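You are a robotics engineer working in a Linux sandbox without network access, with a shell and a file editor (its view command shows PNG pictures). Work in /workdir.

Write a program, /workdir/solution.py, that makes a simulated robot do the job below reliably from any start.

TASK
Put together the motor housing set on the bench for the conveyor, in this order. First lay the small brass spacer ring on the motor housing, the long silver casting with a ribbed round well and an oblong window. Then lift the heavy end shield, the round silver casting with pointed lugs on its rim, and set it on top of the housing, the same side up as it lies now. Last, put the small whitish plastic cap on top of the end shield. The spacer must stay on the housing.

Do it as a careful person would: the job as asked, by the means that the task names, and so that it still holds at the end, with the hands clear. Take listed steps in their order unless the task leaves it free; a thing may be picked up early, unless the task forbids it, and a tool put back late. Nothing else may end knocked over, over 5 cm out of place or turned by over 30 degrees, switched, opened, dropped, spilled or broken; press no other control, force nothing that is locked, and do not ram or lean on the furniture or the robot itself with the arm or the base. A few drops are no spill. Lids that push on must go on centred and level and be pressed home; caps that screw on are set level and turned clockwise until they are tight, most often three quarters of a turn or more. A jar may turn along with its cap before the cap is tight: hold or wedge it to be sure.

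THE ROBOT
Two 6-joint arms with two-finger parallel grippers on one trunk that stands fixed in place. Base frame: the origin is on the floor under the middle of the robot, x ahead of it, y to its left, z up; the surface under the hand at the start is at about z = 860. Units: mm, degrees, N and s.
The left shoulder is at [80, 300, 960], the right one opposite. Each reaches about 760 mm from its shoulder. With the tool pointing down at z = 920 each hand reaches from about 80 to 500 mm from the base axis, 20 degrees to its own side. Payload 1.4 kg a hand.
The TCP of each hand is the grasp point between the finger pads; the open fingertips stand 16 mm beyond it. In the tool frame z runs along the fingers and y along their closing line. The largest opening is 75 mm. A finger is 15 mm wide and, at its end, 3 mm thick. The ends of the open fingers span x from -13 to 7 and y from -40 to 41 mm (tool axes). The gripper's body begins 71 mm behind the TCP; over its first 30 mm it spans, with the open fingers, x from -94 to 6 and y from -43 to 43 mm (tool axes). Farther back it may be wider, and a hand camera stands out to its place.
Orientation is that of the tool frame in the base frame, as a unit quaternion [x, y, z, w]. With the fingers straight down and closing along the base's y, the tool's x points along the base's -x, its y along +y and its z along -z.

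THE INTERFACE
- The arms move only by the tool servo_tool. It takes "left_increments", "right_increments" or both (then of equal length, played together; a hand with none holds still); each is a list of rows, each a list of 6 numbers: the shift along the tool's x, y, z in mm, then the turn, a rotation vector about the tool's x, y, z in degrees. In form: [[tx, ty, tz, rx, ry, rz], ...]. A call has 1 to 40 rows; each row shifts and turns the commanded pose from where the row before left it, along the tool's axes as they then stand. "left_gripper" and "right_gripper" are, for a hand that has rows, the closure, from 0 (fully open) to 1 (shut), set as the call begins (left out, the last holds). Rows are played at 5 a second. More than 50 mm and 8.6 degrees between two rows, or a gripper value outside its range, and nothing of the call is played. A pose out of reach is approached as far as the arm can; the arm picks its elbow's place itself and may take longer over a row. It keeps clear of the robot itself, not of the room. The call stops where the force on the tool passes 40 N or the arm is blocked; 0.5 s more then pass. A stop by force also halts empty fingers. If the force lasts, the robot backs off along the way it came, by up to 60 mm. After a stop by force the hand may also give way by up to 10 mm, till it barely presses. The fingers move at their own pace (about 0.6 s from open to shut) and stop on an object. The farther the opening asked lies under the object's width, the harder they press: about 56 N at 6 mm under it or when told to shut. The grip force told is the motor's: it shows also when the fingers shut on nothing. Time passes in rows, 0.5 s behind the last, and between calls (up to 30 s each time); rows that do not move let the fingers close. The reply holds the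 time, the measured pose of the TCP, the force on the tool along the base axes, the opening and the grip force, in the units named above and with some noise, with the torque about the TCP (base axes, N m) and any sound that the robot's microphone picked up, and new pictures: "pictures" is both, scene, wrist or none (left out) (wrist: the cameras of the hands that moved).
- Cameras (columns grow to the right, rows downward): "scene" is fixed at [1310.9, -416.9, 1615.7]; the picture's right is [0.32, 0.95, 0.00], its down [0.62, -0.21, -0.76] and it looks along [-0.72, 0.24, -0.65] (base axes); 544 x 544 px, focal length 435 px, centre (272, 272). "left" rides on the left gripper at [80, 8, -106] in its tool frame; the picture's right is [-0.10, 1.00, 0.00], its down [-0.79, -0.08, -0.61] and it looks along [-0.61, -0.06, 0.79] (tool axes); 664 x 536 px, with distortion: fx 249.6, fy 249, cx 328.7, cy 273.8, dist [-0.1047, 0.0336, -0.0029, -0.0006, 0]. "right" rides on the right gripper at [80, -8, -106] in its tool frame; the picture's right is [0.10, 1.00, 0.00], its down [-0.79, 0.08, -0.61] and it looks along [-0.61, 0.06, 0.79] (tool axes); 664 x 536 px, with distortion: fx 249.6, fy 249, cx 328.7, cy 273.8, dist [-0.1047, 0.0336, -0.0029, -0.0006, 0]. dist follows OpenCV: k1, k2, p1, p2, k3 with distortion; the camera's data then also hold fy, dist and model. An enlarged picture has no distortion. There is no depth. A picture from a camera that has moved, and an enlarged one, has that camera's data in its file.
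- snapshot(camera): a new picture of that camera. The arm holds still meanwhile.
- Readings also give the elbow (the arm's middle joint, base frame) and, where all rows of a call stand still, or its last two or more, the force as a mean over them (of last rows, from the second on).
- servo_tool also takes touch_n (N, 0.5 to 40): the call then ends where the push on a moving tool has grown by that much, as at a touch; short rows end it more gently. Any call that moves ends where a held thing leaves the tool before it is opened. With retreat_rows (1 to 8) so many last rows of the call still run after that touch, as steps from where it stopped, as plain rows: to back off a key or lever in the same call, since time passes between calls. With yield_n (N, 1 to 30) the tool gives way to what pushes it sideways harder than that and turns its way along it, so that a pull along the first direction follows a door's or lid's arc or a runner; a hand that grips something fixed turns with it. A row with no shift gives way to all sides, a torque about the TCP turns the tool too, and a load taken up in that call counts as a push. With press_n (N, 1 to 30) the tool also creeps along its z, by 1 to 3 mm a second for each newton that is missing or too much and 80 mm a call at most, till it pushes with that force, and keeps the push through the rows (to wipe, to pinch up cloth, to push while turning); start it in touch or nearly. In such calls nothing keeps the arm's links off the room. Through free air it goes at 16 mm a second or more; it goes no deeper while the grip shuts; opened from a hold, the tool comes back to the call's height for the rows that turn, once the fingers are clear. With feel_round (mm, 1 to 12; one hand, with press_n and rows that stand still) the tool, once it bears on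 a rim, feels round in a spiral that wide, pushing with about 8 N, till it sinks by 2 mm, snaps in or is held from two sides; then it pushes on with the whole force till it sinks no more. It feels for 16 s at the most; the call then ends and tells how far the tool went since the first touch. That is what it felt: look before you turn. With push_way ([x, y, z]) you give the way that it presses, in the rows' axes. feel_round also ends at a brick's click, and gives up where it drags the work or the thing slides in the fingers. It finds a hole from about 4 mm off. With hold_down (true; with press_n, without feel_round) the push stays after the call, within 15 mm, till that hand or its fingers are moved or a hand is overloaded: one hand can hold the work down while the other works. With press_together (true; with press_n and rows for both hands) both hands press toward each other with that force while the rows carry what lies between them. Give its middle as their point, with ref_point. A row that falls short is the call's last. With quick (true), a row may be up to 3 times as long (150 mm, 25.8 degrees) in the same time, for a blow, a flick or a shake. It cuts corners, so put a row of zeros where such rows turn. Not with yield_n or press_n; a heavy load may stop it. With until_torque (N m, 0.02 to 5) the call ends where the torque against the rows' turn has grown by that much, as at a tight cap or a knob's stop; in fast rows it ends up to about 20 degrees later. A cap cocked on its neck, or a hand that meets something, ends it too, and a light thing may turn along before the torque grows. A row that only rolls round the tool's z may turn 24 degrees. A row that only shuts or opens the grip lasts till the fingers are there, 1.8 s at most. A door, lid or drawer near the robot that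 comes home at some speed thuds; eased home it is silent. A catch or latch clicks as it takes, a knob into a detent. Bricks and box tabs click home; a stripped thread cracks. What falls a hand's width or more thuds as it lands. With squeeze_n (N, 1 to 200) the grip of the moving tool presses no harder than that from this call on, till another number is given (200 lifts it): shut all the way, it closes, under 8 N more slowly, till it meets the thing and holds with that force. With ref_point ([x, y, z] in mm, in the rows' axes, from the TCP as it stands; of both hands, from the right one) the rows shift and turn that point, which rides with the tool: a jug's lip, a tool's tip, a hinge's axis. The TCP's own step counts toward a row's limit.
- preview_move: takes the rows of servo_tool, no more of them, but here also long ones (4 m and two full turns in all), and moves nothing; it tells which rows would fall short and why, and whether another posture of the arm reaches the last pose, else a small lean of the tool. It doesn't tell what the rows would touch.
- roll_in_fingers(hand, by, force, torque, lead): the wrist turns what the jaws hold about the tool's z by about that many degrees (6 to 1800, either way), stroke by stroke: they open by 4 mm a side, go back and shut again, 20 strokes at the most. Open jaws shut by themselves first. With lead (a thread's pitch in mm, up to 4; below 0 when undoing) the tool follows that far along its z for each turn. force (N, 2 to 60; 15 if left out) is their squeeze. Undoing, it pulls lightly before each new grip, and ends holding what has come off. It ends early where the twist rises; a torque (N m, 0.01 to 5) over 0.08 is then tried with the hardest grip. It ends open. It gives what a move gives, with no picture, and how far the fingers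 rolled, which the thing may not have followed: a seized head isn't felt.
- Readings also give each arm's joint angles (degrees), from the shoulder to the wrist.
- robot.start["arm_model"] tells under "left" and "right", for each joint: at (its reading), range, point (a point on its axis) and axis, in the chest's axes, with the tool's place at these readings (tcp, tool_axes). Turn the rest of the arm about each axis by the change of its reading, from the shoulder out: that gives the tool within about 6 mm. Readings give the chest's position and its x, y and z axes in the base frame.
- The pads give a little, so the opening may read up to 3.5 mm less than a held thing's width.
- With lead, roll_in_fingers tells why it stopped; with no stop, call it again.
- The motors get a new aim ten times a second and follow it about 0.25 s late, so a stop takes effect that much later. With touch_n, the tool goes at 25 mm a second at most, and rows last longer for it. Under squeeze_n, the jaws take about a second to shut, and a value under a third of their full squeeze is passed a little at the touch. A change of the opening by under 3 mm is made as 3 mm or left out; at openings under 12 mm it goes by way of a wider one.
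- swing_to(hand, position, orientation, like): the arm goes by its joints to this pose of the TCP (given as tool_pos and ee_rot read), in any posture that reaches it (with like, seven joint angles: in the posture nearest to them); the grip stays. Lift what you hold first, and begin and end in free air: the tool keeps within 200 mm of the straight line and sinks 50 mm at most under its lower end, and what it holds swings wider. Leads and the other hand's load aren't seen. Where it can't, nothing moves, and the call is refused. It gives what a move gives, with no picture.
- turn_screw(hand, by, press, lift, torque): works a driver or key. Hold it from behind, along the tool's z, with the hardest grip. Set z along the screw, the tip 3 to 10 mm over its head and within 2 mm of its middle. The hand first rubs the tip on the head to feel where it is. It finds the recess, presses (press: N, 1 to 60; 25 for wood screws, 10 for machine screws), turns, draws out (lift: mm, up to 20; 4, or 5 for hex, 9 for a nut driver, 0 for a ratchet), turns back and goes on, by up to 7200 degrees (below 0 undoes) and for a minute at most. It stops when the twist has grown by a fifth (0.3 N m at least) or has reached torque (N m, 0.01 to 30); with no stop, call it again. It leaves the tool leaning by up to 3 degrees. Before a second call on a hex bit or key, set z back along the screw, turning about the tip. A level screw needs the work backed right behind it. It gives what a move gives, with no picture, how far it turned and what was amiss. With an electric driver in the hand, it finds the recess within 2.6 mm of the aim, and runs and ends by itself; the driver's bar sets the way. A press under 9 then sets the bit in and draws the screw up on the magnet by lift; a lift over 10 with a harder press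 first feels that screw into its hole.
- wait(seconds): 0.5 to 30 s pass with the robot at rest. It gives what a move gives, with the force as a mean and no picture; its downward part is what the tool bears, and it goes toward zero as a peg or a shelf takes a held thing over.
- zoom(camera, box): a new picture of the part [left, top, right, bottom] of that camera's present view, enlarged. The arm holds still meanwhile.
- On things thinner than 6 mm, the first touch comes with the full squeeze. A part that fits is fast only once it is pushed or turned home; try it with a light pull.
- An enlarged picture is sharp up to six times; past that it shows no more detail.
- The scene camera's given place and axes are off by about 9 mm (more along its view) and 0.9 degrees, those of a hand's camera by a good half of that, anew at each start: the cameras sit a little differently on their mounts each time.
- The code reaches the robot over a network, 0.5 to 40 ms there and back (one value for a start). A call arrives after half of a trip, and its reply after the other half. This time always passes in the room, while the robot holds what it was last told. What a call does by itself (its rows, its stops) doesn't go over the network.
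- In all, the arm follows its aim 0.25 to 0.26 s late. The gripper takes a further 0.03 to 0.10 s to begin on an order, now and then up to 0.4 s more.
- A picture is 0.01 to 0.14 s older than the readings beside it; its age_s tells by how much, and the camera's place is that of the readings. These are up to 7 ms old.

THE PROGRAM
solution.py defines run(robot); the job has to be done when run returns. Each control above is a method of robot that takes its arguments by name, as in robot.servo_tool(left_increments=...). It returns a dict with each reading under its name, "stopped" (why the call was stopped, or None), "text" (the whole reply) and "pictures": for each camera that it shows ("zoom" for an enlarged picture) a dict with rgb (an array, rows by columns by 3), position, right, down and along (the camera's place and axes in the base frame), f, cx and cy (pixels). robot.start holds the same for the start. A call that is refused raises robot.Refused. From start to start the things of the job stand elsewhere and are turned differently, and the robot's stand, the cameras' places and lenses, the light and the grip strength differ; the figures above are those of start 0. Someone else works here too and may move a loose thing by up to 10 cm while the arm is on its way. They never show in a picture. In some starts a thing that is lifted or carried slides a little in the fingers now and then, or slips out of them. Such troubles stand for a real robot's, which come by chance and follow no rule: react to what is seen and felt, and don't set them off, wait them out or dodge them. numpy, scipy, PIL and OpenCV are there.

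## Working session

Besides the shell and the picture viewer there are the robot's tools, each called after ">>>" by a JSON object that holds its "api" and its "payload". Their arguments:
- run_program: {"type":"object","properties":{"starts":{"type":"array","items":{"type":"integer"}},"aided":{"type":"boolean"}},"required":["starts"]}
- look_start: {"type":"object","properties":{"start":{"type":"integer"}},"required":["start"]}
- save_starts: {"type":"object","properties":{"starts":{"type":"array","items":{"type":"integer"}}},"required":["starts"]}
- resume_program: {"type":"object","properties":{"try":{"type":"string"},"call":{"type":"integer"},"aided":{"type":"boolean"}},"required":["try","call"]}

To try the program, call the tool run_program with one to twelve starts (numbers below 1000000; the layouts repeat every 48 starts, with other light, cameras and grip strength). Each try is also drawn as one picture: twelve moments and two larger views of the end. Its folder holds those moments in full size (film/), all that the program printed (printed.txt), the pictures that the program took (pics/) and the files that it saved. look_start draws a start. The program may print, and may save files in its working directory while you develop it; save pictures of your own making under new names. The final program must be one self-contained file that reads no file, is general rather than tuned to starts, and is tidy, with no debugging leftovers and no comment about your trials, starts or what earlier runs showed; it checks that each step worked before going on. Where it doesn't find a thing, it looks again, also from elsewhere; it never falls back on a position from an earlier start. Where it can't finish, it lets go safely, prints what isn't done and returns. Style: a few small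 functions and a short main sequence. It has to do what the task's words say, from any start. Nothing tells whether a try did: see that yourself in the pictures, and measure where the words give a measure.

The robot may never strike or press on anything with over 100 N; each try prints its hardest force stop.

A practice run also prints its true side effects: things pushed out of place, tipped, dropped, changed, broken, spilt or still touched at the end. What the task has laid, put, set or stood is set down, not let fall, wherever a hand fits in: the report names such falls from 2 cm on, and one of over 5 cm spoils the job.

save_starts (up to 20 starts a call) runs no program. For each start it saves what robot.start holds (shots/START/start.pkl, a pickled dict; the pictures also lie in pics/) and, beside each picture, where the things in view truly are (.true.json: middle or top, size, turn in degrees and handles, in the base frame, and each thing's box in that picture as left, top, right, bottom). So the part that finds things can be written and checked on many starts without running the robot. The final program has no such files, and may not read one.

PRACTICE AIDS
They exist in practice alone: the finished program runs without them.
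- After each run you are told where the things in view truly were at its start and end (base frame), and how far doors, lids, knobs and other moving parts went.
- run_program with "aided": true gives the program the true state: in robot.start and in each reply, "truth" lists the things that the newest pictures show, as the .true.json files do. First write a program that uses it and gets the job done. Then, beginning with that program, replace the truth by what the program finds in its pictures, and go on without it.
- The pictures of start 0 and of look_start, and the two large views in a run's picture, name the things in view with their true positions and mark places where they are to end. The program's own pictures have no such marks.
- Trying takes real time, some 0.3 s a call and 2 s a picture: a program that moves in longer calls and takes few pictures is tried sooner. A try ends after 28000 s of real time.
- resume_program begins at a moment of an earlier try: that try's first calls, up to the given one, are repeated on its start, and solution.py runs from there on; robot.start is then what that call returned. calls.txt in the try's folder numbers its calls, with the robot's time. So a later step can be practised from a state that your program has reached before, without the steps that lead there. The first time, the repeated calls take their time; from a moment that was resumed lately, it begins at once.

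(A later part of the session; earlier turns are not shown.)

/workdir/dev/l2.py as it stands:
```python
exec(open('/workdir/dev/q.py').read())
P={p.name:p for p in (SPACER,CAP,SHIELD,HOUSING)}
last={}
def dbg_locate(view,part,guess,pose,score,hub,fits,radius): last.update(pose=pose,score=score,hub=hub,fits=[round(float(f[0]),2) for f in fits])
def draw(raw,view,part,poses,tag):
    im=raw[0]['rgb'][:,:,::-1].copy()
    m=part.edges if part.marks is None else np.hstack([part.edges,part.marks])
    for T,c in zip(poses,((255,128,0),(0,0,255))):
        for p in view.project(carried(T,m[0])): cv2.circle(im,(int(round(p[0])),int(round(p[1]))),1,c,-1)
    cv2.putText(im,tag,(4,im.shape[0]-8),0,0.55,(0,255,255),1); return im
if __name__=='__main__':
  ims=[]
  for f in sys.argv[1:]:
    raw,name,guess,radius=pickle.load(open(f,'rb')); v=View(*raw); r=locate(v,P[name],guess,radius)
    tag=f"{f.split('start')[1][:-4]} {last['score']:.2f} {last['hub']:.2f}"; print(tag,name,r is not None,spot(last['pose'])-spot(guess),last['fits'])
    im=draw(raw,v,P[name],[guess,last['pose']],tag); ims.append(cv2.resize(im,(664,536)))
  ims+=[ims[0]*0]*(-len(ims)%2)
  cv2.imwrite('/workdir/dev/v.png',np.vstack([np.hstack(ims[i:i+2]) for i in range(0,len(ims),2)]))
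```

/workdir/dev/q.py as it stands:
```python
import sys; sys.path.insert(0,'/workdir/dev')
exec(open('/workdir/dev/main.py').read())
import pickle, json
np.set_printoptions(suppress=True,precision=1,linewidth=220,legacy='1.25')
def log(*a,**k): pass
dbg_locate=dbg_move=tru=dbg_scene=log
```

```bash
cd /workdir; grep "LOC.*cap" runs/038_start23/log.txt | head -14 | cut -c1-190; echo; grep -E "LOC|TRUTH|PRINT" runs/038_start27/log.txt | tail -12 | cut -c1-200; grep -E "LOC|TRUTH|PRINT" runs/038_start27/log.txt | sed -n 4,22p | cut -c1-200; echo; grep -B9 -A3 "STOP" runs/038_start30/log.txt | sed 's/rot \[[^]]*\] ff \[[^]]*\]//; s/dq \[[^]]*\]//; s/  */ /g' | cut -c1-230;  grep -B2 "cap is not" runs/038_start30/log.txt | cut -c1-200
```

```text
 LOC 25 cap from [1169. -237. 1622.] at [424.3 151.8 893.8] d [  24.3 -118.2   13.8] lean 11.57 yaw 0.31 score 0.23 hub 0.23 [0.21, 0.21, 0.21, 0.23, 0.19]
 LOC 26 cap from [1169. -237. 1622.] at [358.2  61.9 766.5] d [ -41.8   41.9 -113.5] lean 18.13 yaw -1.36 score 0.27 hub 0.27 [0.26, 0.15, 0.21, 0.27, 0.18]
 LOC 27 cap from [1169. -237. 1622.] at [341.4 608.5 916.3] d [-58.6  88.5  36.3] lean 11.3 yaw 0.25 score 0.08 hub 0.08 [0.06, 0.06, 0.08, 0.06, 0.05]
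 LOC 28 cap from [1169. -237. 1622.] at [809.9 285.3 945.9] d [159.9  15.3  65.9] lean 0.92 yaw 0.0 score 0.59 hub 0.59 [0.38, 0.59, 0.27, 0.3, 0.21]
 LOC 29 cap from [1169. -237. 1622.] at [698.4  40.9 862.4] d [ 48.4  20.9 -17.6] lean 10.04 yaw 0.17 score 0.31 hub 0.31 [0.26, 0.29, 0.24, 0.31, 0.25]
 LOC 30 cap from [1169. -237. 1622.] at [ 888.   227.5 1103.9] d [ 238.  -292.5  223.9] lean 12.42 yaw 0.67 score 0.2 hub 0.2 [0.17, 0.19, 0.1, 0.2, 0.13]
 LOC 31 cap from [1169. -237. 1622.] at [ 407.  -168.5  976.6] d [ 7.  61.5 96.6] lean 4.04 yaw 0.07 score 0.12 hub 0.12 [0.12, 0.03, 0.1, 0.08, 0.07]
 LOC 32 cap from [1169. -237. 1622.] at [ 745.4 -261.2  932.6] d [ 95.4 -31.2  52.6] lean 16.63 yaw 1.09 score 0.26 hub 0.26 [0.24, 0.26, 0.15, 0.19, 0.16]
 LOC 33 cap from [1169. -237. 1622.] at [ 232.4 -402.9  825.2] d [-167.6   77.1  -54.8] lean 9.91 yaw -0.38 score 0.07 hub 0.07 [0.07, 0.06, 0.07, 0.06, 0.06]
 LOC 34 cap from [1169. -237. 1622.] at [ 650.6 -508.2  886.4] d [  0.6 -28.2   6.4] lean 2.73 yaw -0.01 score 0.55 hub 0.55 [0.55, 0.31, 0.22, 0.26, 0.24]
 LOC 35 cap from [ 463. -451.  999.] at [ 636.  -513.6  911.6] d [-10.   -3.1  31.6] lean 5.59 yaw 0.04 score 0.49 hub 0.49 [0.29, 0.49, 0.3, 0.27, 0.18]
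 LOC 37 cap from [1169. -237. 1622.] at [ 659.5 -503.5  899.3] d [13.5  7.  19.3] lean 2.54 yaw -0.05 score 0.56 hub 0.56 [0.56, 0.26, 0.18, 0.2, 0.19]
 LOC 38 cap from [ 476. -420. 1001.] at [ 662.1 -521.8  898.1] d [ 16.2 -11.2  18.1] lean 10.3 yaw 0.22 score 0.38 hub 0.38 [0.28, 0.38, 0.26, 0.24, 0.17]
 LOC 40 cap from [1169. -237. 1622.] at [ 660.9 -502.8  901.3] d [15.   7.9 21.3] lean 2.3 yaw -0.02 score 0.56 hub 0.56 [0.56, 0.26, 0.18, 0.2, 0.32]

 LOC 60 cap from [421.  80. 935.] at [534.1 190.4 895.4] d [-4.2 -0.1 -1.5] lean 5.21 yaw -0.04 score 0.61 hub 0.61 [0.61, 0.41, 0.05, 0.26, 0.06]
 LOC 61 end shield from [ 475. -153. 1090.] at [ 654.8  -73.5 1001.5] d [ 4.1  7.2 15.5] lean 4.38 yaw 7.88 score 0.58 hub 0.75 [0.68, 0.19, 0.2, 0.29, 0.15, 0.68, 0.24]
 LOC 62 end shield from [ 503. -137. 1054.] at [652.1 -72.8 999.8] d [-2.7  0.7 -1.6] lean 4.51 yaw 7.92 score 0.53 hub 0.73 [0.65, 0.65, 0.19, 0.65, 0.12, 0.65, 0.65]
 LOC 63 end shield from [1378. -402. 1480.] at [642.  -76.8 979.7] d [-8.7  3.9 -6.3] lean 0.62 yaw 9.74 score 0.46 hub 0.18 [0.17, 0.1, 0.15, 0.14, 0.08, 0.41, 0.16]
 LOC 64 end shield from [1378. -402. 1480.] at [ 651.2 -557.8  937.6] d [  81.2 -177.8   29.6] lean 17.49 yaw -6.22 score 0.15 hub 0.47 [0.2, 0.18, 0.2, 0.19, 0.26, 0.2, 0.19]
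 LOC 65 end shield from [1378. -402. 1480.] at [ 442.8 -145.6  917.3] d [-127.2 -155.6    9.3] lean 5.37 yaw 0.49 score 0.19 hub 0.49 [0.26, 0.28, 0.25, 0.27, 0.18, 0.26, 0.25]
 LOC 66 end shield from [1378. -402. 1480.] at [384.7 554.8 887. ] d [-185.3  154.8  -21. ] lean 12.95 yaw 1.36 score 0.15 hub 0.32 [0.19, 0.14, 0.12, 0.15, 0.13, 0.19, 0.18]
 LOC 67 end shield from [ 354. -200. 1155.] at [ 659.9  -77.5 1002.5] d [ 9.2  3.1 16.5] lean 3.73 yaw 7.51 score 0.37 hub 0.31 [0.24, 0.24, 0.27, 0.23, 0.34, 0.24, 0.34]
 LOC 68 end shield from [ 281. -344. 1154.] at [ 664.6 -217.8  941.6] d [ 94.6 162.2  33.6] lean 7.57 yaw -0.17 score 0.11 hub 0.28 [0.16, 0.11, 0.16, 0.12, 0.11, 0.16, 0.12]
 LOC 69 end shield from [ 314.  164. 1162.] at [680.4 -90.  946.4] d [ 110.4 -100.    38.4] lean 4.05 yaw 16.55 score 0.21 hub 0.36 [0.23, 0.25, 0.2, 0.21, 0.23, 0.2, 0.23]
 LOC 70 end shield from [ 276.  350. 1161.] at [790.7 181.6 880.6] d [ 220.7 -218.4  -27.4] lean 4.84 yaw -4.53 score 0.15 hub 0.4 [0.25, 0.2, 0.19, 0.2, 0.2, 0.2, 0.25]
PRINT Not done: the cap on the end shield (the end shield was not found).
 LOC 4 end shield from [1378. -402. 1480.] at [ 509.1 -444.8  902.1] d [-60.9 -64.8  -5.9] lean 0.6 yaw 9.03 score 0.69 hub 0.74 [0.7, 0.26, 0.25, 0.22, 0.25, 0.7, 0.26]
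 LOC 5 housing from [1378. -402. 1480.] at [649.1 -70.7 918.2] d [-1.2  0.5 -0.8] lean 0.48 yaw -175.59 score 0.69 hub 0.86 [0.85, 0.19, 0.15, 0.01, 0.23, 0.85, 0.22]
 LOC 6 spacer from [1378. -402. 1480.] at [400. 270. 872.] d [0. 0. 0.] lean 0.0 yaw 0.0 score 0 hub -0.0 []
 LOC 7 spacer from [1378. -402. 1480.] at [400.  20. 872.] d [0. 0. 0.] lean 0.0 yaw 0.0 score 0 hub 0.03 []
 LOC 8 spacer from [1378. -402. 1480.] at [300.3 537.  885.5] d [-99.7  17.   13.5] lean 9.99 yaw -0.18 score 0.3 hub 0.3 [0.3]
 LOC 9 spacer from [1378. -402. 1480.] at [544.3 252.  862.5] d [-105.7  -18.    -9.5] lean 0.55 yaw -0.0 score 0.6 hub 0.6 [0.6]
   TRUTH [('spacer', [556.0, 247.0, 866.0], -45.0, 0), ('cap', [652.0, 263.0, 870.0], 76.0, 0), ('shield', [523.0, -444.0, 884.0], 9.0, 0), ('housing', [696.0, -66.0, 899.0], -175.0, 0)]
 LOC 10 spacer from [ 389.  279. 1027.] at [557.2 242.  872. ] d [0. 0. 0.] lean 0.55 yaw -0.0 score 0 hub 0.1 []
PRINT Trying again: the spacer is not where it was.
 LOC 11 housing from [1378. -402. 1480.] at [649.2 -70.8 918.3] d [-0.9  0.4 -0.7] lean 0.45 yaw -175.59 score 0.69 hub 0.86 [0.85, 0.15, 0.12, 0.08, 0.19, 0.85, 0.21]
 LOC 12 spacer from [1378. -402. 1480.] at [550.9 246.8 867.1] d [-6.2  4.9 -4.9] lean 0.7 yaw 0.0 score 0.54 hub 0.54 [0.54, 0.14, 0.16, 0.15, 0.13]
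   TRUTH [('spacer', [556.0, 247.0, 866.0], -45.0, 0), ('cap', [652.0, 263.0, 870.0], 76.0, 0), ('shield', [523.0, -444.0, 884.0], 9.0, 0), ('housing', [696.0, -66.0, 899.0], -175.0, 0)]
PRINT Trying again: the spacer cannot be brought to its place.
 LOC 13 housing from [1378. -402. 1480.] at [649.1 -70.8 918.2] d [-1.   0.5 -0.8] lean 0.46 yaw -175.6 score 0.69 hub 0.86 [0.85, 0.12, 0.15, 0.1, 0.14, 0.85, 0.21]
 LOC 14 spacer from [1378. -402. 1480.] at [551.  246.8 867.2] d [-6.5  5.1 -4.8] lean 0.71 yaw 0.0 score 0.54 hub 0.54 [0.54, 0.16, 0.16, 0.16, 0.16]
   TRUTH [('spacer', [556.0, 247.0, 866.0], -45.0, 0), ('cap', [652.0, 263.0, 870.0], 76.0, 0), ('shield', [523.0, -444.0, 884.0], 9.0, 0), ('housing', [696.0, -66.0, 899.0], -175.0, 0)]
PRINT Trying again: the spacer cannot be brought to its place.
 LOC 15 housing from [1378. -402. 1480.] at [649.2 -70.8 918.3] d [-0.9  0.4 -0.7] lean 0.46 yaw -175.59 score 0.69 hub 0.86 [0.85, 0.14, 0.17, 0.06, 0.23, 0.85, 0.22]
 LOC 16 spacer from [1378. -402. 1480.] at [551.7 246.3 867.7] d [-5.9  4.6 -4.3] lean 0.68 yaw 0.0 score 0.54 hub 0.54 [0.54, 0.16, 0.16, 0.14, 0.14]

 t=55.8 l goal [425.9 399.4 914.9] err [ -0.7 0.7 -11.3] lag 21 F [3.6, 0.9, 1.0] w 75.0 g 0.0 
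 t=56.5 l goal [425.9 399.4 914.9] err [ -0.7 0.7 -11.2] lag 21 F [3.3, 1.0, -0.2] w 75.0 g 0.2 
 LOC 12 spacer from [308. 370. 936.] at [451.7 409. 863.3] d [3.5 0.4 1.8] lean 6.83 yaw -0.09 score 0.64 hub 0.64 [0.64, 0.41, 0.17, 0.13, 0.14]
CLOSE spacer 40 play [ 1.5 -6.7 -0. ] shift [-1.6 -0.7 -3.3] corr [3.6 0.9 2.5]
 t=59.5 l goal [432.2 401.5 899.5] err [ -1.8 -1.4 -13.6] lag 19 F [-0.6, 0.9, 2.6] w 75.0 g 0.0 
 t=60.3 l goal [432.2 401.5 899.5] err [ -2. -1.3 -13.1] lag 21 F [5.1, 1.5, -0.2] w 75.0 g 0.2 
 t=61.0 l goal [432.2 401.5 899.5] err [ -2.5 -0.6 -13.4] lag 21 F [1.5, 0.1, -0.6] w 75.0 g 0.1 
 t=61.7 l goal [432.2 401.5 899.5] err [ -2.5 -0.6 -13.4] lag 21 F [2.0, 0.0, -1.6] w 75.0 g 0.0 
 t=64.0 l grip goal [431. 401.6 887.8] err [0. 0. 0.] lag 21 F [2.6, -0.3, -0.8] w 61.9 g 0.0 
 t=65.1 l goal [450.7 408.2 865.5] err [-20.5 -5.8 5.5] lag 0 F [0.5, -0.7, 0.0] w 61.9 g 0.0 STOP stopped in row 3 (left hand): the force on the tool passed its limit at 40 N (the readings are from after the stop); the commanded 
 t=69.6 l grip goal [429.9 402.4 870.8] err [0. 0. 0.] lag 0 F [-0.2, -0.5, -0.3] w 1.1 g 0.1 
 t=71.2 l goal [450.7 408.2 896.5] err [-17.8 -2. 1.4] lag 4 F [5.3, 0.1, -1.0] w 1.1 g 0.1 
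PRINT Trying again: the spacer did not come up with the hand.
  t=290.7 l  goal [547.6 356.2 972.9] err [-0.4  0.4  0.5] rot [ 0.2 -0.3 -0.2] ff [0. 0. 0.] lag 11 dq [-0.6 -0.7  0.6 -1.7 -0.9 -1. ] F [-4.1, -0.3, -1.2] w 74.5 g 0.1 
 LOC 37 cap from [422. 347. 983.] at [600.5 368.2 867.3] d [-12.8   0.4 -12.7] lean 3.58 yaw 0.04 score 0.42 hub 0.42 [0.42, -0.24, 0.0, 0.22, 0.16]
PRINT Trying again: the cap is not where it was.
```

```bash
cd /workdir; sed -n 12,42p runs/038_start30/log.txt | sed 's/ff \[[^]]*\]//; s/  */ /g' | cut -c1-250; python3 dev/l2.py runs/038_start27/loc010.pkl runs/038_start30/loc037.pkl runs/038_start23/loc035.pkl runs/038_start27/loc063.pkl
```

```text
 LOC 4 end shield from [ 989. -311. 1836.] at [ 431.7 -320.4 892.5] d [-138.3 59.6 -15.5] lean 0.88 yaw -169.51 score 0.77 hub 0.84 [0.83, 0.21, 0.22, 0.18, 0.19, 0.83, 0.2]
 LOC 5 housing from [ 989. -311. 1836.] at [628.2 94.8 919.3] d [ 0.1 -0.2 0.3] lean 1.19 yaw 2.46 score 0.8 hub 0.9 [0.91, 0.09, 0.2, 0.12, 0.1, 0.91, 0.18]
 LOC 6 spacer from [ 989. -311. 1836.] at [481.5 379.5 860.7] d [ 81.5 109.5 -11.3] lean 1.24 yaw 0.0 score 0.74 hub 0.74 [0.74]
OFF spacer [-140.8 276.5 -47. ]
 TRUTH [('spacer', [502.0, 374.0, 866.0], 104.0, 0), ('cap', [629.0, 369.0, 870.0], 115.0, 0), ('shield', [445.0, -325.0, 884.0], -170.0, 0), ('housing', [597.0, 95.0, 899.0], 2.0, 0)]
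PLAN spacer 32.55 left 40 0.51 -0.16 [487.3 371.5 860. ] [628.1 95. 919. ]
 t=27.8 l goal [ 379.1 352.4 1027.8] err [ 6.9 0.2 -7.3] rot [-0.1 1.2 0.3] lag 13 dq [ 0.6 -1. -1.9 3.2 -0.3 0.2] F [-2.0, -1.1, 0.1] w 75.0 g 0.1 
 t=29.1 l goal [423.9 360.3 962.8] err [ 8.4 0.8 -2.2] rot [-0.2 0.3 -0.2] lag 14 dq [ 0.4 -2.3 -0.5 2.8 -0.4 0.5] F [3.1, 0.5, 2.5] w 75.0 g 0.1 
 t=29.9 l goal [423.9 360.3 962.8] err [ 2.7 0.2 -0.4] rot [-0.1 -0.2 -0.2] lag 20 dq [ 0.4 -3.1 -0.8 3.3 0.2 0.3] F [1.7, 0.3, -1.0] w 75.0 g 0.1 
 t=30.6 l goal [423.9 360.3 962.8] err [0.1 0. 0. ] rot [ 0.2 -0.1 0.1] lag 19 dq [ 0.4 -2.8 -1.2 3.6 -0.1 0.2] F [4.2, 1.9, 1.5] w 75.0 g 0.1 
 LOC 7 spacer from [301. 351. 989.] at [502.8 372. 858.8] d [ 15.5 0.6 -13.2] lean 3.21 yaw 0.02 score 0.79 hub 0.79 [0.79, 0.2]
CLOSE spacer 85 play [-0.7 -2.5 -0. ] shift [ 19.8 -0.6 -10. ] corr [ 4.3 -1.2 3.2]
 t=34.3 l goal [474.7 365.2 907.7] err [3.5 2.7 0.1] rot [ 0.2 -0. 0.2] lag 17 dq [-0.2 -2.3 -1. 2.5 -0.1 -0.2] F [-6.0, -0.5, -0.5] w 75.0 g 0.0 
 t=35.0 l goal [474.7 365.2 907.7] err [3.4 0.2 1.1] rot [-0.1 -0.3 -0.2] lag 21 dq [-0.1 -3.7 0.2 2.6 0. -0.2] F [3.3, 1.1, 0.1] w 75.0 g 0.1 
 t=35.7 l goal [474.7 365.2 907.7] err [1.5 0.1 1.6] rot [-0.1 -0.3 -0.3] lag 20 dq [-0.2 -3.5 0.1 2.6 0.5 -0.4] F [4.5, 1.4, -0.6] w 75.0 g 0.0 
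 t=36.5 l goal [474.7 365.2 907.7] err [0.3 0.4 1.1] rot [-0.1 -0.2 0.3] lag 19 dq [-0.2 -3.4 0. 2.7 0.2 0. ] F [2.2, 0.8, -0.5] w 75.0 g 0.0 
 LOC 8 spacer from [353. 355. 936.] at [502.8 372. 858.8] d [0. 0. 0.] lean 3.21 yaw 0.02 score 0 hub -0.0 []
PRINT Trying again: the spacer is not where it was.
 t=40.9 l goal [ 392.3 350.6 1028.9] err [-5.3 -1. -3.9] rot [ 0. -0. -0.1] lag 23 dq [-0.1 -2.2 -2.7 3.9 0.3 -0.2] F [-0.5, 0.2, -2.4] w 75.0 g 0.0 
 t=43.2 l goal [ 295.1 300. 1166.8] err [-14.2 0.1 -5.8] rot [-0.4 -0.7 -0.3] lag 26 dq [-0.2 -3.5 -0.8 3.3 -0.4 0.4] F [0.2, 1.7, -0.3] w 75.0 g 0.0 
 LOC 9 housing from [ 989. -311. 1836.] at [628.2 94.8 919.3] d [ 0.1 -0.2 0.3] lean 1.17 yaw 2.46 score 0.8 hub 0.9 [0.91, 0.11, 0.2, 0.18, 0.12, 0.91, 0.18]
 LOC 10 spacer from [ 989. -311. 1836.] at [429.3 418.2 859.9] d [-58. 46.7 -12.1] lean 1.44 yaw 0.0 score 0.71 hub 0.71 [0.71, 0.17, 0.15, 0.13, 0.13]
OFF spacer [-191.9 314.2 -47. ]
 TRUTH [('spacer', [451.0, 412.0, 866.0], 106.0, 0), ('cap', [629.0, 369.0, 870.0], 115.0, 0), ('shield', [445.0, -325.0, 884.0], -170.0, 0), ('housing', [597.0, 95.0, 899.0], 2.0, 0)]
PLAN spacer 35.33 left 40 3.81 9.84 [436.2 409.2 860. ] [628.1 95. 919. ]
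 t=46.9 l goal [ 332.9 371.6 1027.8] err [ 6.4 -1.2 1.1] rot [0.4 0.8 0.2] lag 20 dq [ 1.4 -4.7 1.7 2.1 -1. 0.5] F [2.0, 1.1, 3.7] w 75.0 g 0.0 
 t=48.2 l goal [375.7 387.2 962.8] err [ 6.6 0. -5.8] rot [-0.3 1.5 -0. ] lag 21 dq [ 1.3 -5.3 2.7 2. -1.4 1. ] F [3.7, 2.2, 3.4] w 75.0 g 0.1 
 t=49.0 l goal [375.7 387.2 962.8] err [ 1.9 -0.2 -10.2] rot [-0.3 2.1 0.1] lag 22 dq [ 1.4 -6.1 2.6 1.9 -1.7 1.1] F [3.6, -0.6, 0.6] w 75.0 g 0.1 
 t=49.7 l goal [375.7 387.2 962.8] err [ 1.6 -0.3 -10.7] rot [-0.3 2. 0.1] lag 22 dq [ 1.6 -6. 2.7 2. -1.8 1.2] F [2.7, 0.0, 1.2] w 75.0 g 0.1 
 t=50.6 l goal [375.7 387.2 962.8] err [ -0.6 -0.1 -12.2] rot [-0.7 2.1 -0.2] lag 21 dq [ 1.2 -5.7 2.3 2.1 -1.3 1. ] F [4.0, 0.3, 2.2] w 75.0 g 0.0 
 LOC 11 spacer from [258. 357. 983.] at [448.1 408.6 861.5] d [ 11.9 -0.6 -10.5] lean 6.19 yaw -0.08 score 0.63 hub 0.63 [0.63, 0.15, 0.16]
27/loc010 0.00 0.10 spacer False [0. 0. 0.] []
30/loc037 0.42 0.42 cap False [-12.8   0.4 -12.7] [0.42, -0.24, 0.0, 0.22, 0.16]
23/loc035 0.49 0.49 cap False [-10.   -3.1  31.6] [0.29, 0.49, 0.3, 0.27, 0.18]
27/loc063 0.46 0.18 end shield False [-8.7  3.9 -6.3] [0.17, 0.1, 0.15, 0.14, 0.08, 0.41, 0.16]
```

View /workdir/dev/v.png

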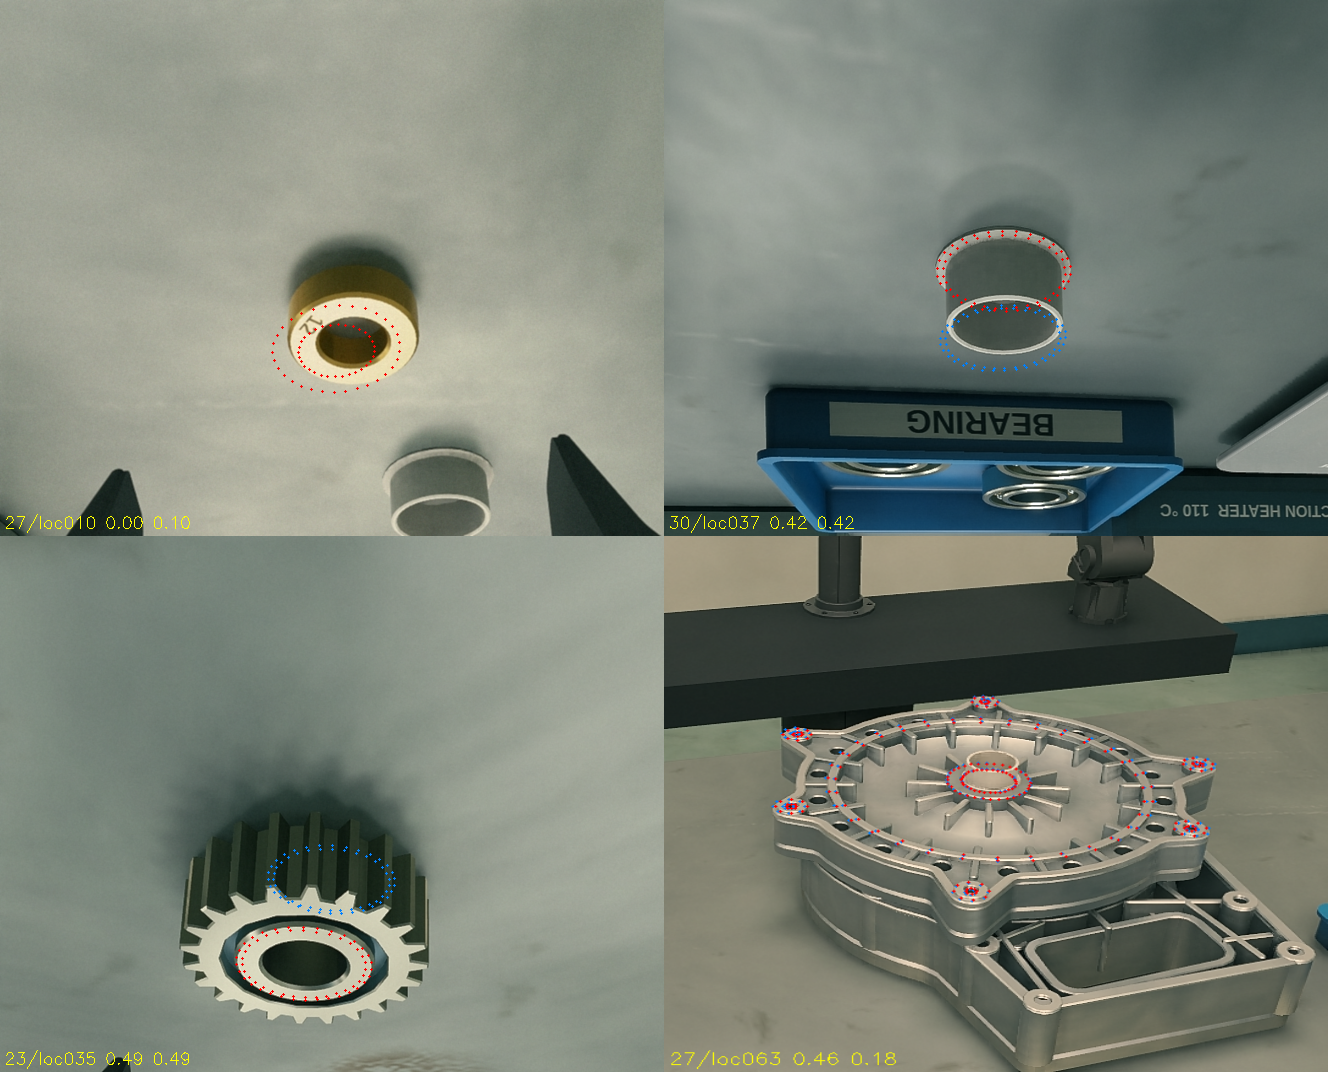

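```bash
cd /workdir; sed -n 1,11p runs/038_start30/log.txt | sed 's/ff \[[^]]*\]//; s/  */ /g' | cut -c1-300; for d in runs/037* runs/038*; do echo -n "$(basename $d | cut -c5-) ODD $(grep -c ODD $d/log.txt) maxlag "; grep "ff \[0. 0. 0.\]" $d/log.txt | grep "w 7[45]" | awk '{for(i=1;i<NF;i++) if($i=="lag") print $(i+1)}' | sort -n | tail -8 | head -1; done | paste - - - -; grep -h ODD runs/03[678]*/log.txt | sed 's/.*ODD//' | cut -c1-90 | sed 's/[0-9.]* mm.*//; s/row [0-9]*//g' | sort | uniq -c; grep -l "swing_to" dev/*.py
```

```text
 t=0.8 l goal [ 229.4 483.9 1060. ] err [ 18.3 -0.2 -27.2] rot [-0. 0.2 0. ] lag 20 dq [ 1.4 -1.6 -2.5 3.2 -0.2 1.4] F [2.4, 2.0, 1.3] w 75.0 g 0.0 ODD row 1 (row 1: joint 4 at its end (1 is at the shoulder); short by 17.0 mm and 0.0 degrees)
 t=5.5 l goal [ 295.1 300. 1166.8] err [ 7.2 -3.3 -12.5] rot [-0.5 0. -0.3] lag 19 dq [ 0.3 0. -4.5 3.8 -0.1 0.2] F [-0.3, 0.1, -4.6] w 75.0 g 0.1 
 t=6.3 r goal [ 219.4 -463. 1060. ] err [ 16.2 0.1 -24.7] rot [ 0.1 0.2 -0. ] lag 18 dq [-1.2 -1.5 -2.4 2.9 0.1 -1.2] F [2.5, -1.9, 1.4] w 75.0 g 0.1 ODD row 1 (row 1: joint 4 at its end (1 is at the shoulder); short by 18.0 mm and 0.0 degrees)
 t=11.0 r goal [ 295.1 -300. 1166.8] err [ 7.8 0.3 -14.2] rot [ 0.4 -0.1 -0.1] lag 5 dq [ 0.2 -0.6 -0.4 0.3 0.3 0.3] F [0.0, 2.0, -2.8] w 75.0 g 0.0 
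 LOC 1 housing from [ 993. -298. 1859.] at [631.8 108.4 941. ] d [61.8 48.4 22. ] lean 1.29 yaw 2.49 score 0.81 hub 0.9 [0.9, 0.18, 0.25, 0.15, 0.23, 0.9, 0.22]
 t=15.2 l goal [ 450.6 173.9 1107.4] err [ 5.6 5.2 -10.1] rot [0.4 0.5 0.1] lag 16 dq [-0.8 0.8 -5.1 4.2 0.5 -0.3] F [-7.4, 2.4, -6.7] w 75.0 g 0.0 
mount left [-4.2 4. 6.7] 0.97
 LOC 2 housing from [ 352. 224. 1151.] at [628.1 95.1 908.1] d [ 5. -23.1 -10.9] lean 2.74 yaw -2.29 score 0.76 hub 0.88 [0.89, 0.21, 0.89, 0.19, 0.2, 0.89, 0.89]
 t=21.3 l goal [ 295.1 300. 1166.8] err [ 1.5 -0.6 -3. ] rot [ 0.2 -0.6 0.2] lag 17 dq [ 0.4 0.4 -4.3 4.2 0. -0.1] F [0.7, -1.4, 1.9] w 75.0 g 0.0 
 LOC 3 housing from [ 993. -298. 1859.] at [632.1 108.2 941.8] d [ 9. -9.9 22.8] lean 1.18 yaw 2.41 score 0.8 hub 0.9 [0.91, 0.19, 0.15, 0.12, 0.19, 0.91, 0.19]
correction [ -3.9 -13.2 -22.8]
start12 ODD 0 maxlag 10	start15 ODD 0 maxlag 8	start16 ODD 0 maxlag 9	start17 ODD 1 maxlag 11
start18 ODD 0 maxlag 9	start19 ODD 2 maxlag 27	start20 ODD 1 maxlag 10	start21 ODD 0 maxlag 8
start22 ODD 0 maxlag 9	start6 ODD 0 maxlag 9	start7 ODD 0 maxlag 9	start9 ODD 0 maxlag 8
start23 ODD 2 maxlag 11	start24 ODD 0 maxlag 9	start25 ODD 0 maxlag 8	start26 ODD 0 maxlag 10
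start27 ODD 0 maxlag 9	start28 ODD 0 maxlag 9	start29 ODD 0 maxlag 7	start30 ODD 2 maxlag 23
start31 ODD 0 maxlag 8	start32 ODD 0 maxlag 8	start33 ODD 0 maxlag 8	start34 ODD 0 maxlag 9
      8   (: joint 4 at its end (1 is at the shoulder); short by 
      1  thud
dev/e5.py
```

```bash
cd /workdir && wc -l dev/main.py && sed -n 1,330p dev/main.py
```

```text
892 dev/main.py
"""Assemble the motor housing set: spacer on the housing, end shield on the housing, cap on the shield.

The shield weighs more than one hand may carry and lies beyond the other hand's reach, so it is
lifted one side at a time: the front onto the housing's rim, then the back, and then it is centred.
Lengths are in mm, angles in degrees, forces in N; poses are 4 x 4 matrices in the base frame.
"""
import re
from collections import Counter
from itertools import product

import cv2
import numpy as np
from numpy.linalg import inv, norm
from scipy.linalg import null_space
from scipy.spatial import ConvexHull
from scipy.spatial.transform import Rotation

BENCH = 860.0
UP = np.array([0.0, 0.0, 1.0])


class Trouble(Exception):
    """A step did not go as planned."""


# ---------------------------------------------------------------- geometry

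def rot(axis, degrees):
    return cv2.Rodrigues(np.radians(degrees) * np.eye(3)["xyz".index(axis)])[0]


def frame(R=np.eye(3), p=(0, 0, 0)):
    T = np.eye(4)
    T[:3, :3], T[:3, 3] = R, p
    return T


def spot(T):
    return T[..., :3, 3]


def moved(T, shift):
    return frame(T[:3, :3], spot(T) + shift)


def turned(T, R, pivot):
    return frame(R @ T[:3, :3], pivot + R @ (spot(T) - pivot))


def carried(T, points):
    return points @ T[:3, :3].T + spot(T)


def heading(v):
    return np.degrees(np.arctan2(v[1], v[0]))


def unit(degrees):
    a = np.radians(degrees)
    return np.stack([np.cos(a), np.sin(a), 0 * a], -1)


def wrap(degrees):
    return (degrees + 180) % 360 - 180


def flat(v):
    return v * np.array([1, 1, 0])


def first(items):
    return items[0]


def lean(T):
    return np.degrees(np.arccos(min(T[2, 2], 1)))


def twist(A, B):
    return np.degrees(Rotation.from_matrix(B[:3, :3] @ A[:3, :3].T).magnitude())


def between(A, B, mm, degrees=6):
    """Poses from A (left out) straight to B, in steps no longer than given."""
    turn, shift = Rotation.from_matrix(B[:3, :3] @ A[:3, :3].T).as_rotvec(), spot(B) - spot(A)
    n = int(max(norm(shift) / mm, np.degrees(norm(turn)) / degrees)) + 1
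    return [frame(cv2.Rodrigues(turn * k / n)[0] @ A[:3, :3], spot(A) + shift * k / n) for k in range(1, n + 1)]


# ---------------------------------------------------------------- the parts

def circles(rings, n):
    """Edge points and their normals (towards the brighter side) for rings of x, y, z, radius, polarity."""
    out = unit((np.arange(n) + 0.5) * 360 / n)
    return np.hstack([[out * radius + [x, y, z], out * polarity] for x, y, z, radius, polarity in rings])


def lines(corners, facing):
    """Edge points and normals along a chain of corners, for a camera that looks along `facing`."""
    edges = []
    for a, b in zip(corners, corners[1:]):
        points, normal = np.linspace(a, b, 17)[1::2], np.cross(facing, np.subtract(b, a))
        edges.append([points, np.tile(normal / norm(normal), (len(points), 1))])
    return np.hstack(edges)


def holes(places, z):
    return circles([(x, y, z, radius, polarity) for x, y in places for radius, polarity in ((3.7, 1), (11, -1))], 8)


def rim(radius, knobs):
    """Outline points of a round casting with bosses."""
    return np.vstack([radius * unit(np.arange(0, 360, 5))] + [12 * unit(np.arange(0, 360, 30)) + [x, y, 0] for x, y in knobs])


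class Part:
    """A part's looks and shape. Its frame lies in the middle of its hub's top, `height` over its foot."""

    def __init__(self, name, height, rings, marks=None, outline=None, top=0, layer="grey", squeeze=None, hold=None):
        self.name, self.height, self.marks, self.outline = name, height, marks, outline
        self.layer, self.squeeze, self.hold = layer, squeeze, hold
        self.edges = circles([(0, 0, *ring) for ring in rings], 32)
        self.hub = self.edges[:, :64]
        if outline is not None:
            self.faces = ConvexHull(np.vstack([outline + UP * top, outline - UP * height])).equations

    def distance(self, pose, points):
        """How far the points stay outside the part's convex hull."""
        return (carried(inv(pose), points) @ self.faces[:, :3].T + self.faces[:, 3]).max(-1)


LUGS = [(41.7, 157.6), (122.6, 86.1), (133.7, -93.4), (-20.6, -148.9), (-133.3, -94.2), (-130, 74.6)]
BOSSES = [(-63.9, 119.6), (23.5, 133.5), (101.1, 91.1), (135.7, 9.9), (112.7, -75), (42, -128.7), (-46.6, -127.7),
          (-158.2, -103.8), (-148.6, 82.2), (-217.5, 76.8), (-222.9, -99.4)]
WINDOW = [(-115, 87, 17), (-213, 77, 17), (-221, -102, 17), (-90, -112, 17)]
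SPACER = Part("spacer", 12, [(0, 11, 1), (0, 18.3, -1)], layer="brass", squeeze=30, hold=1)
CAP = Part("cap", 20, [(0, 17.4, 1), (0, 19, -1)], squeeze=12, hold=12)
SHIELD = Part("end shield", 48, [(-0.4, 19.7, 1), (-0.5, 30.3, -1), (-3, 112.4, 1), (-2, 118.3, -1)],
              holes(LUGS, 0.7), rim(142, LUGS))
HOUSING = Part("housing", 59, [(-6, 36.7, 1), (-6.3, 45.1, -1), (-0.5, 17.3, 1), (-0.8, 26.6, -1), (9.1, 107, 1), (6.3, 125.9, -1)],
               np.hstack([holes(BOSSES, 19.3), lines(WINDOW, -UP)]), rim(147, BOSSES), top=19)
INLAND = 450                          # from this x on, the bench's front edge is well away
RIM = BENCH + 78                      # height of the housing's rim
GAPS = {0: 127, 56: 138, 112: 127, 182: 129, 238: 132, 293: 127}   # where the shield's rim can be pinched: direction, radius
WEIGHT, HEEL, GRIP = 19.6, 148, 128   # of the shield; radii at which it tips and at which it is pinched
FRICTION, PAUSE = 0.23, 4
CLIMB = [220, 310, 340], [24, 18, 6]   # how far the shield is tipped, by its heel's distance from the housing
LANDINGS = [*product(range(-100, 106, 5), [0]), *product([-100], [-30, -60, -90, -120]), *product([106], [30, 60, 90, 120])]   # on the housing: outward direction, offset


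# ---------------------------------------------------------------- seeing

class View:
    """A picture with its camera's geometry."""

    def __init__(self, picture, correction):
        left, _, right = np.linalg.svd(np.array([picture["right"], picture["down"], picture["along"]], float))
        self.axes, self.place = left @ right, picture["position"] + correction
        self.focal = np.array([picture["f"], picture.get("fy", picture["f"])])
        self.centre, self.dist = np.array([picture["cx"], picture["cy"]]) - 0.5, picture.get("dist")
        self.size = np.array(picture["rgb"].shape[1::-1])
        self.raw = picture, correction  #DBG
        rgb = cv2.GaussianBlur(picture["rgb"].astype(np.float32), (0, 0), 0.8)
        bright = rgb[rgb.min(2) >= np.quantile(rgb.min(2), 0.8)]
        red, green, blue = cv2.split(rgb / np.median((bright + 1) / (bright.mean(1, keepdims=True) + 1), axis=0))
        self.layers = {"grey": np.log((red + green + blue) / 3 + 10), "brass": np.log(np.maximum(red + green - blue, 0) + 10),
                       "yellow": (red - blue) / (red + blue + 20)}

    def project(self, points):
        x, y, z = np.moveaxis(((points - self.place) @ self.axes.T).astype(np.float32), -1, 0)
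        z = np.maximum(z, np.hypot(x, y) / 2.5 + 1)
        x, y = x / z, y / z
        if self.dist is not None:
            k1, k2, p1, p2, k3 = self.dist
            r2 = x * x + y * y
            k = 1 + r2 * (k1 + r2 * (k2 + r2 * k3))
            x, y = x * k + 2 * p1 * x * y + p2 * (r2 + 2 * x * x), y * k + p1 * (r2 + 2 * y * y) + 2 * p2 * x * y
        return (np.stack([x, y], -1) * self.focal + self.centre).astype(np.float32)

    def sample(self, points, layer):
        return cv2.remap(self.layers[layer], self.project(points), None, cv2.INTER_LINEAR, borderValue=np.nan)

    def box(self, centre, radius):
        """The part of the picture that shows so much around a point."""
        pixels = self.project(centre + radius * np.vstack([unit(np.arange(0, 360, 30)), UP / 2, -UP / 2]))
        half = self.size / 2 * np.clip((np.ptp(pixels, axis=0) / self.size).max(), 1 / 6, 1)
        middle = np.clip((pixels.min(0) + pixels.max(0)) / 2, half, self.size - half)
        return [int(v) for v in (*(middle - half), *(middle + half))]

    def at_height(self, pose, z):
        """The pose slid along the line of sight to a known height."""
        sight = spot(pose) - self.place
        return moved(pose, sight * (z - pose[2, 3]) / sight[2])


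def agreement(view, model, poses, width, layer="grey"):
    """How well the picture's edges follow the model's at each of the poses: 1 at best."""
    scores = []
    for batch in np.array_split(poses, len(poses) // 2000 + 1):
        dark, bright = (view.sample((model[0] + side * width * model[1]) @ batch[:, :3, :3].swapaxes(1, 2) + spot(batch)[:, None], layer)
                        for side in (-1, 1))
        votes = np.tanh(4 * (bright - dark))
        scores.append(np.nansum(votes, 1) / np.maximum(np.isfinite(votes).sum(1), 0.7 * votes.shape[1]))
    return np.concatenate(scores)


def varied(pose, changes):
    """The pose after each of the changes: a shift and a rotation vector."""
    poses = np.tile(pose, (len(changes), 1, 1))
    poses[:, :3, :3] = Rotation.from_rotvec(changes[:, 3:], degrees=True).as_matrix() @ pose[:3, :3]
    poses[:, :3, 3] += changes[:, :3]
    return poses


def refine(view, model, pose, spread, widths, layer="grey"):
    """Cross-entropy fit; spread is the doubt in place, in distance, in tilt and in turn. Gives score and pose."""
    place, distance, tilt, turn = spread
    sight = (spot(pose) - view.place) / norm(spot(pose) - view.place)
    mean, doubt = np.zeros(6), np.diag(np.square([place, place, place, tilt, tilt, turn], dtype=float))
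    doubt[:3, :3] += np.outer(sight, sight) * distance ** 2
    random = np.random.default_rng(0)
    for width in np.geomspace(*widths, 14):
        tries = random.multivariate_normal(mean, doubt, 400)
        best = tries[np.argsort(-agreement(view, model, varied(pose, tries), width, layer))[:50]]
        mean, doubt = best.mean(0), 0.3 * doubt + np.cov(best.T)
    fitted = varied(pose, mean[None])
    return agreement(view, model, fitted, widths[1], layer)[0], fitted[0]


def peaks(view, model, poses, width, count, layer="grey"):
    """The best few of the poses that differ clearly from each other."""
    scores, ends = agreement(view, model, poses, width, layer), spot(poses) + 50 * poses[:, :3, 0]
    for _ in range(count):
        best = scores.argmax()
        scores[norm(ends - ends[best], axis=1) < 8] = -1
        yield poses[best]


def locate(view, part, guess, radius):
    """The part's pose within the radius of the guess, or None. A close guess is mainly off across the line of sight."""
    small, sight = part.marks is None, spot(guess) - view.place
    step, pixel = 1.5 if small else 3, norm(sight) / view.focal[0]
    plane = null_space([sight]) if radius < 50 else guess[:3, :2]
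    grid = np.mgrid[-radius:radius:step, -radius:radius:step].reshape(2, -1).T @ plane.T
    grid = varied(guess, np.pad(grid, ((0, 0), (0, 3))))
    starts = [*peaks(view, part.hub, grid, 0.7 * step, 5, part.layer), *([] if small else peaks(view, part.edges, grid, 0.7 * step, 2))]
    spread, widths = (step, norm(sight) / 20, 3, 0), (step, max(pixel, 0.6 if small else 1))
    fits = [refine(view, part.edges, start, spread, widths, part.layer) for start in starts]
    fits = [fit for fit in fits if part is not SPACER or is_brass(view, fit[1])]
    score, pose = max(fits, key=first, default=(0, guess))
    if not small:
        turns = varied(pose, np.outer(np.arange(360), np.r_[0, 0, 0, pose[:3, 2]]))
        model = np.hstack([part.edges, part.marks])
        starts = [*peaks(view, part.marks, turns, 2.5, 3), *peaks(view, part.marks, turns[np.r_[-10:10]], 2.5, 1)]
        score, pose = max((refine(view, model, start, (1.5, 5, 1, 1), (2.5, widths[1])) for start in starts),
                          key=lambda fit: fit[0] + 0.08 * (twist(guess, fit[1]) < 20))
    hub = agreement(view, part.hub, pose[None], widths[1], part.layer)[0]
    dbg_locate(view, part, guess, pose, score, hub, fits, radius)  #DBG
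    return pose if score > 0.5 or score > 0.35 and (hub > 0.5 or part is SPACER) else None


def is_brass(view, pose):
    return np.nan_to_num(view.sample(carried(pose, 15 * unit(np.arange(0, 360, 20)))[None], "yellow")).mean() > 0.075


def is_bare(view, point):
    """Whether the picture shows no edge around this point of the bench."""
    patch = view.sample(point + np.moveaxis(np.mgrid[-48:49:4, -48:49:4, 0:1][..., 0], 0, -1), "grey")
    return bool(np.abs(np.gradient(patch)).max() < 0.06)


# ---------------------------------------------------------------- the arms

SHOULDER = {"left": np.array([60.0, 300, 960]), "right": np.array([60.0, -300, 960])}
OUTSET, UPPER, FORE, BEND, WRIST, PALM = 20, 264, 252.3, 13.76, 73.8, np.array([44, 0, 166.6])
LOW, HIGH = np.array([-148, -88, 14, -88, -88, -118]), np.array([148, 118, 175, 88, 88, 118])
GIVE = np.array([0.716, 0.716, 0.716, 5.73, 5.73, 5.73])   # joint deflection per N m
STICK = np.array([0.2, 0.62, 0.4, 0.35, 0.3, 0.25])        # joint lag from friction, and its growth per N of load
STICK_PER_N = np.array([0.005, 0.028, 0.01, 0.005, 0.005, 0])
DOWN = np.diag([-1.0, 1.0, -1.0])
TIP = np.array([7.0, 0, 16])                               # lowest corner of the fingers, in the tool frame
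FINGER = np.array([(6, 7.95, -15), (6, 5.4, -1), (6, 2.85, 13.2), (6, 0.15, 14), (-4.8, 0.15, 14), (-27, 0.5, -6)])
FINGERTIPS, BODY = (np.vstack([points, np.multiply(points, [1, -1, 1])]) for points in (
    [(7, 35, 16), (6, 39, -15), (-27, 33, -6)],
    [(6, 55, -71), (-94, 45, -71), (6, 50, -110), (89, 18, -100), (50, 12, -125), (-10, 35, -166), (-10, 35, -240)]))


def forward(side, q):
    azimuth, shoulder, elbow, pitch, yaw, roll = q
    links = np.radians([shoulder, shoulder + elbow - BEND, shoulder + elbow + pitch])
    wrist = np.array([np.sin(links), 0 * links, np.cos(links)]) @ [UPPER, FORE, WRIST] + [OUTSET, 0, 0]
    R = rot("y", shoulder + elbow + pitch - 180) @ rot("x", yaw) @ DOWN @ rot("z", roll)
    return frame(rot("z", azimuth), SHOULDER[side]) @ frame(R, wrist + R @ PALM)


def joints(side, T):
    p = spot(T) - T[:3, :3] @ PALM - SHOULDER[side]
    R = rot("z", -heading(p)) @ T[:3, :3]
    yaw, slope = np.degrees(np.arcsin(np.clip(R[1, 2], -1, 1))), np.arctan2(R[0, 2], R[2, 2]) % (2 * np.pi)
    x, z = np.hypot(p[0], p[1]) - OUTSET - WRIST * np.sin(slope), p[2] - WRIST * np.cos(slope)
    bend = np.arccos(np.clip((x * x + z * z - UPPER ** 2 - FORE ** 2) / (2 * UPPER * FORE), -1, 0.99))
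    shoulder = np.degrees(np.arctan2(x, z) - np.arctan2(FORE * np.sin(bend), UPPER + FORE * np.cos(bend)))
    elbow, slope = np.degrees(bend) + BEND, np.degrees(slope)
    rest = (rot("y", slope - 180) @ rot("x", yaw) @ DOWN).T @ R
    return np.array([heading(p), shoulder, elbow, slope - shoulder - elbow, yaw, heading(rest[:, 0])])


def strain(side, poses):
    """A cost that grows as the poses come near the joints' ends; infinite where they are out of reach."""
    angles = np.array([joints(side, T) for T in poses])
    spare = min((angles - LOW - [5, 5, 15, 8, 8, 8]).min(), (HIGH - 8 - angles).min())
    return np.inf if spare < 0 else max(0, 25 - spare)


def levers(side, q):
    """Torque in each joint per N on the fingertips."""
    def pad(angles):
        return carried(forward(side, angles), np.array([14, 0, 8]))
    return np.array([pad(q + 0.01 * joint) - pad(q) for joint in np.eye(6)]) / np.radians(0.01) / 1000


def tool_at(tip, azimuth, tilt):
    """The tool pose with the fingers' lowest corner at a point, leaning forward by the tilt."""
    R = rot("z", azimuth) @ rot("y", -tilt) @ DOWN
    return frame(R, tip - R @ TIP)


def backed(T, height):
    """The tool pose so much higher on its slanting way in."""
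    return moved(T, height * (UP + 0.7 * np.cross(UP, T[:3, 1])))
```

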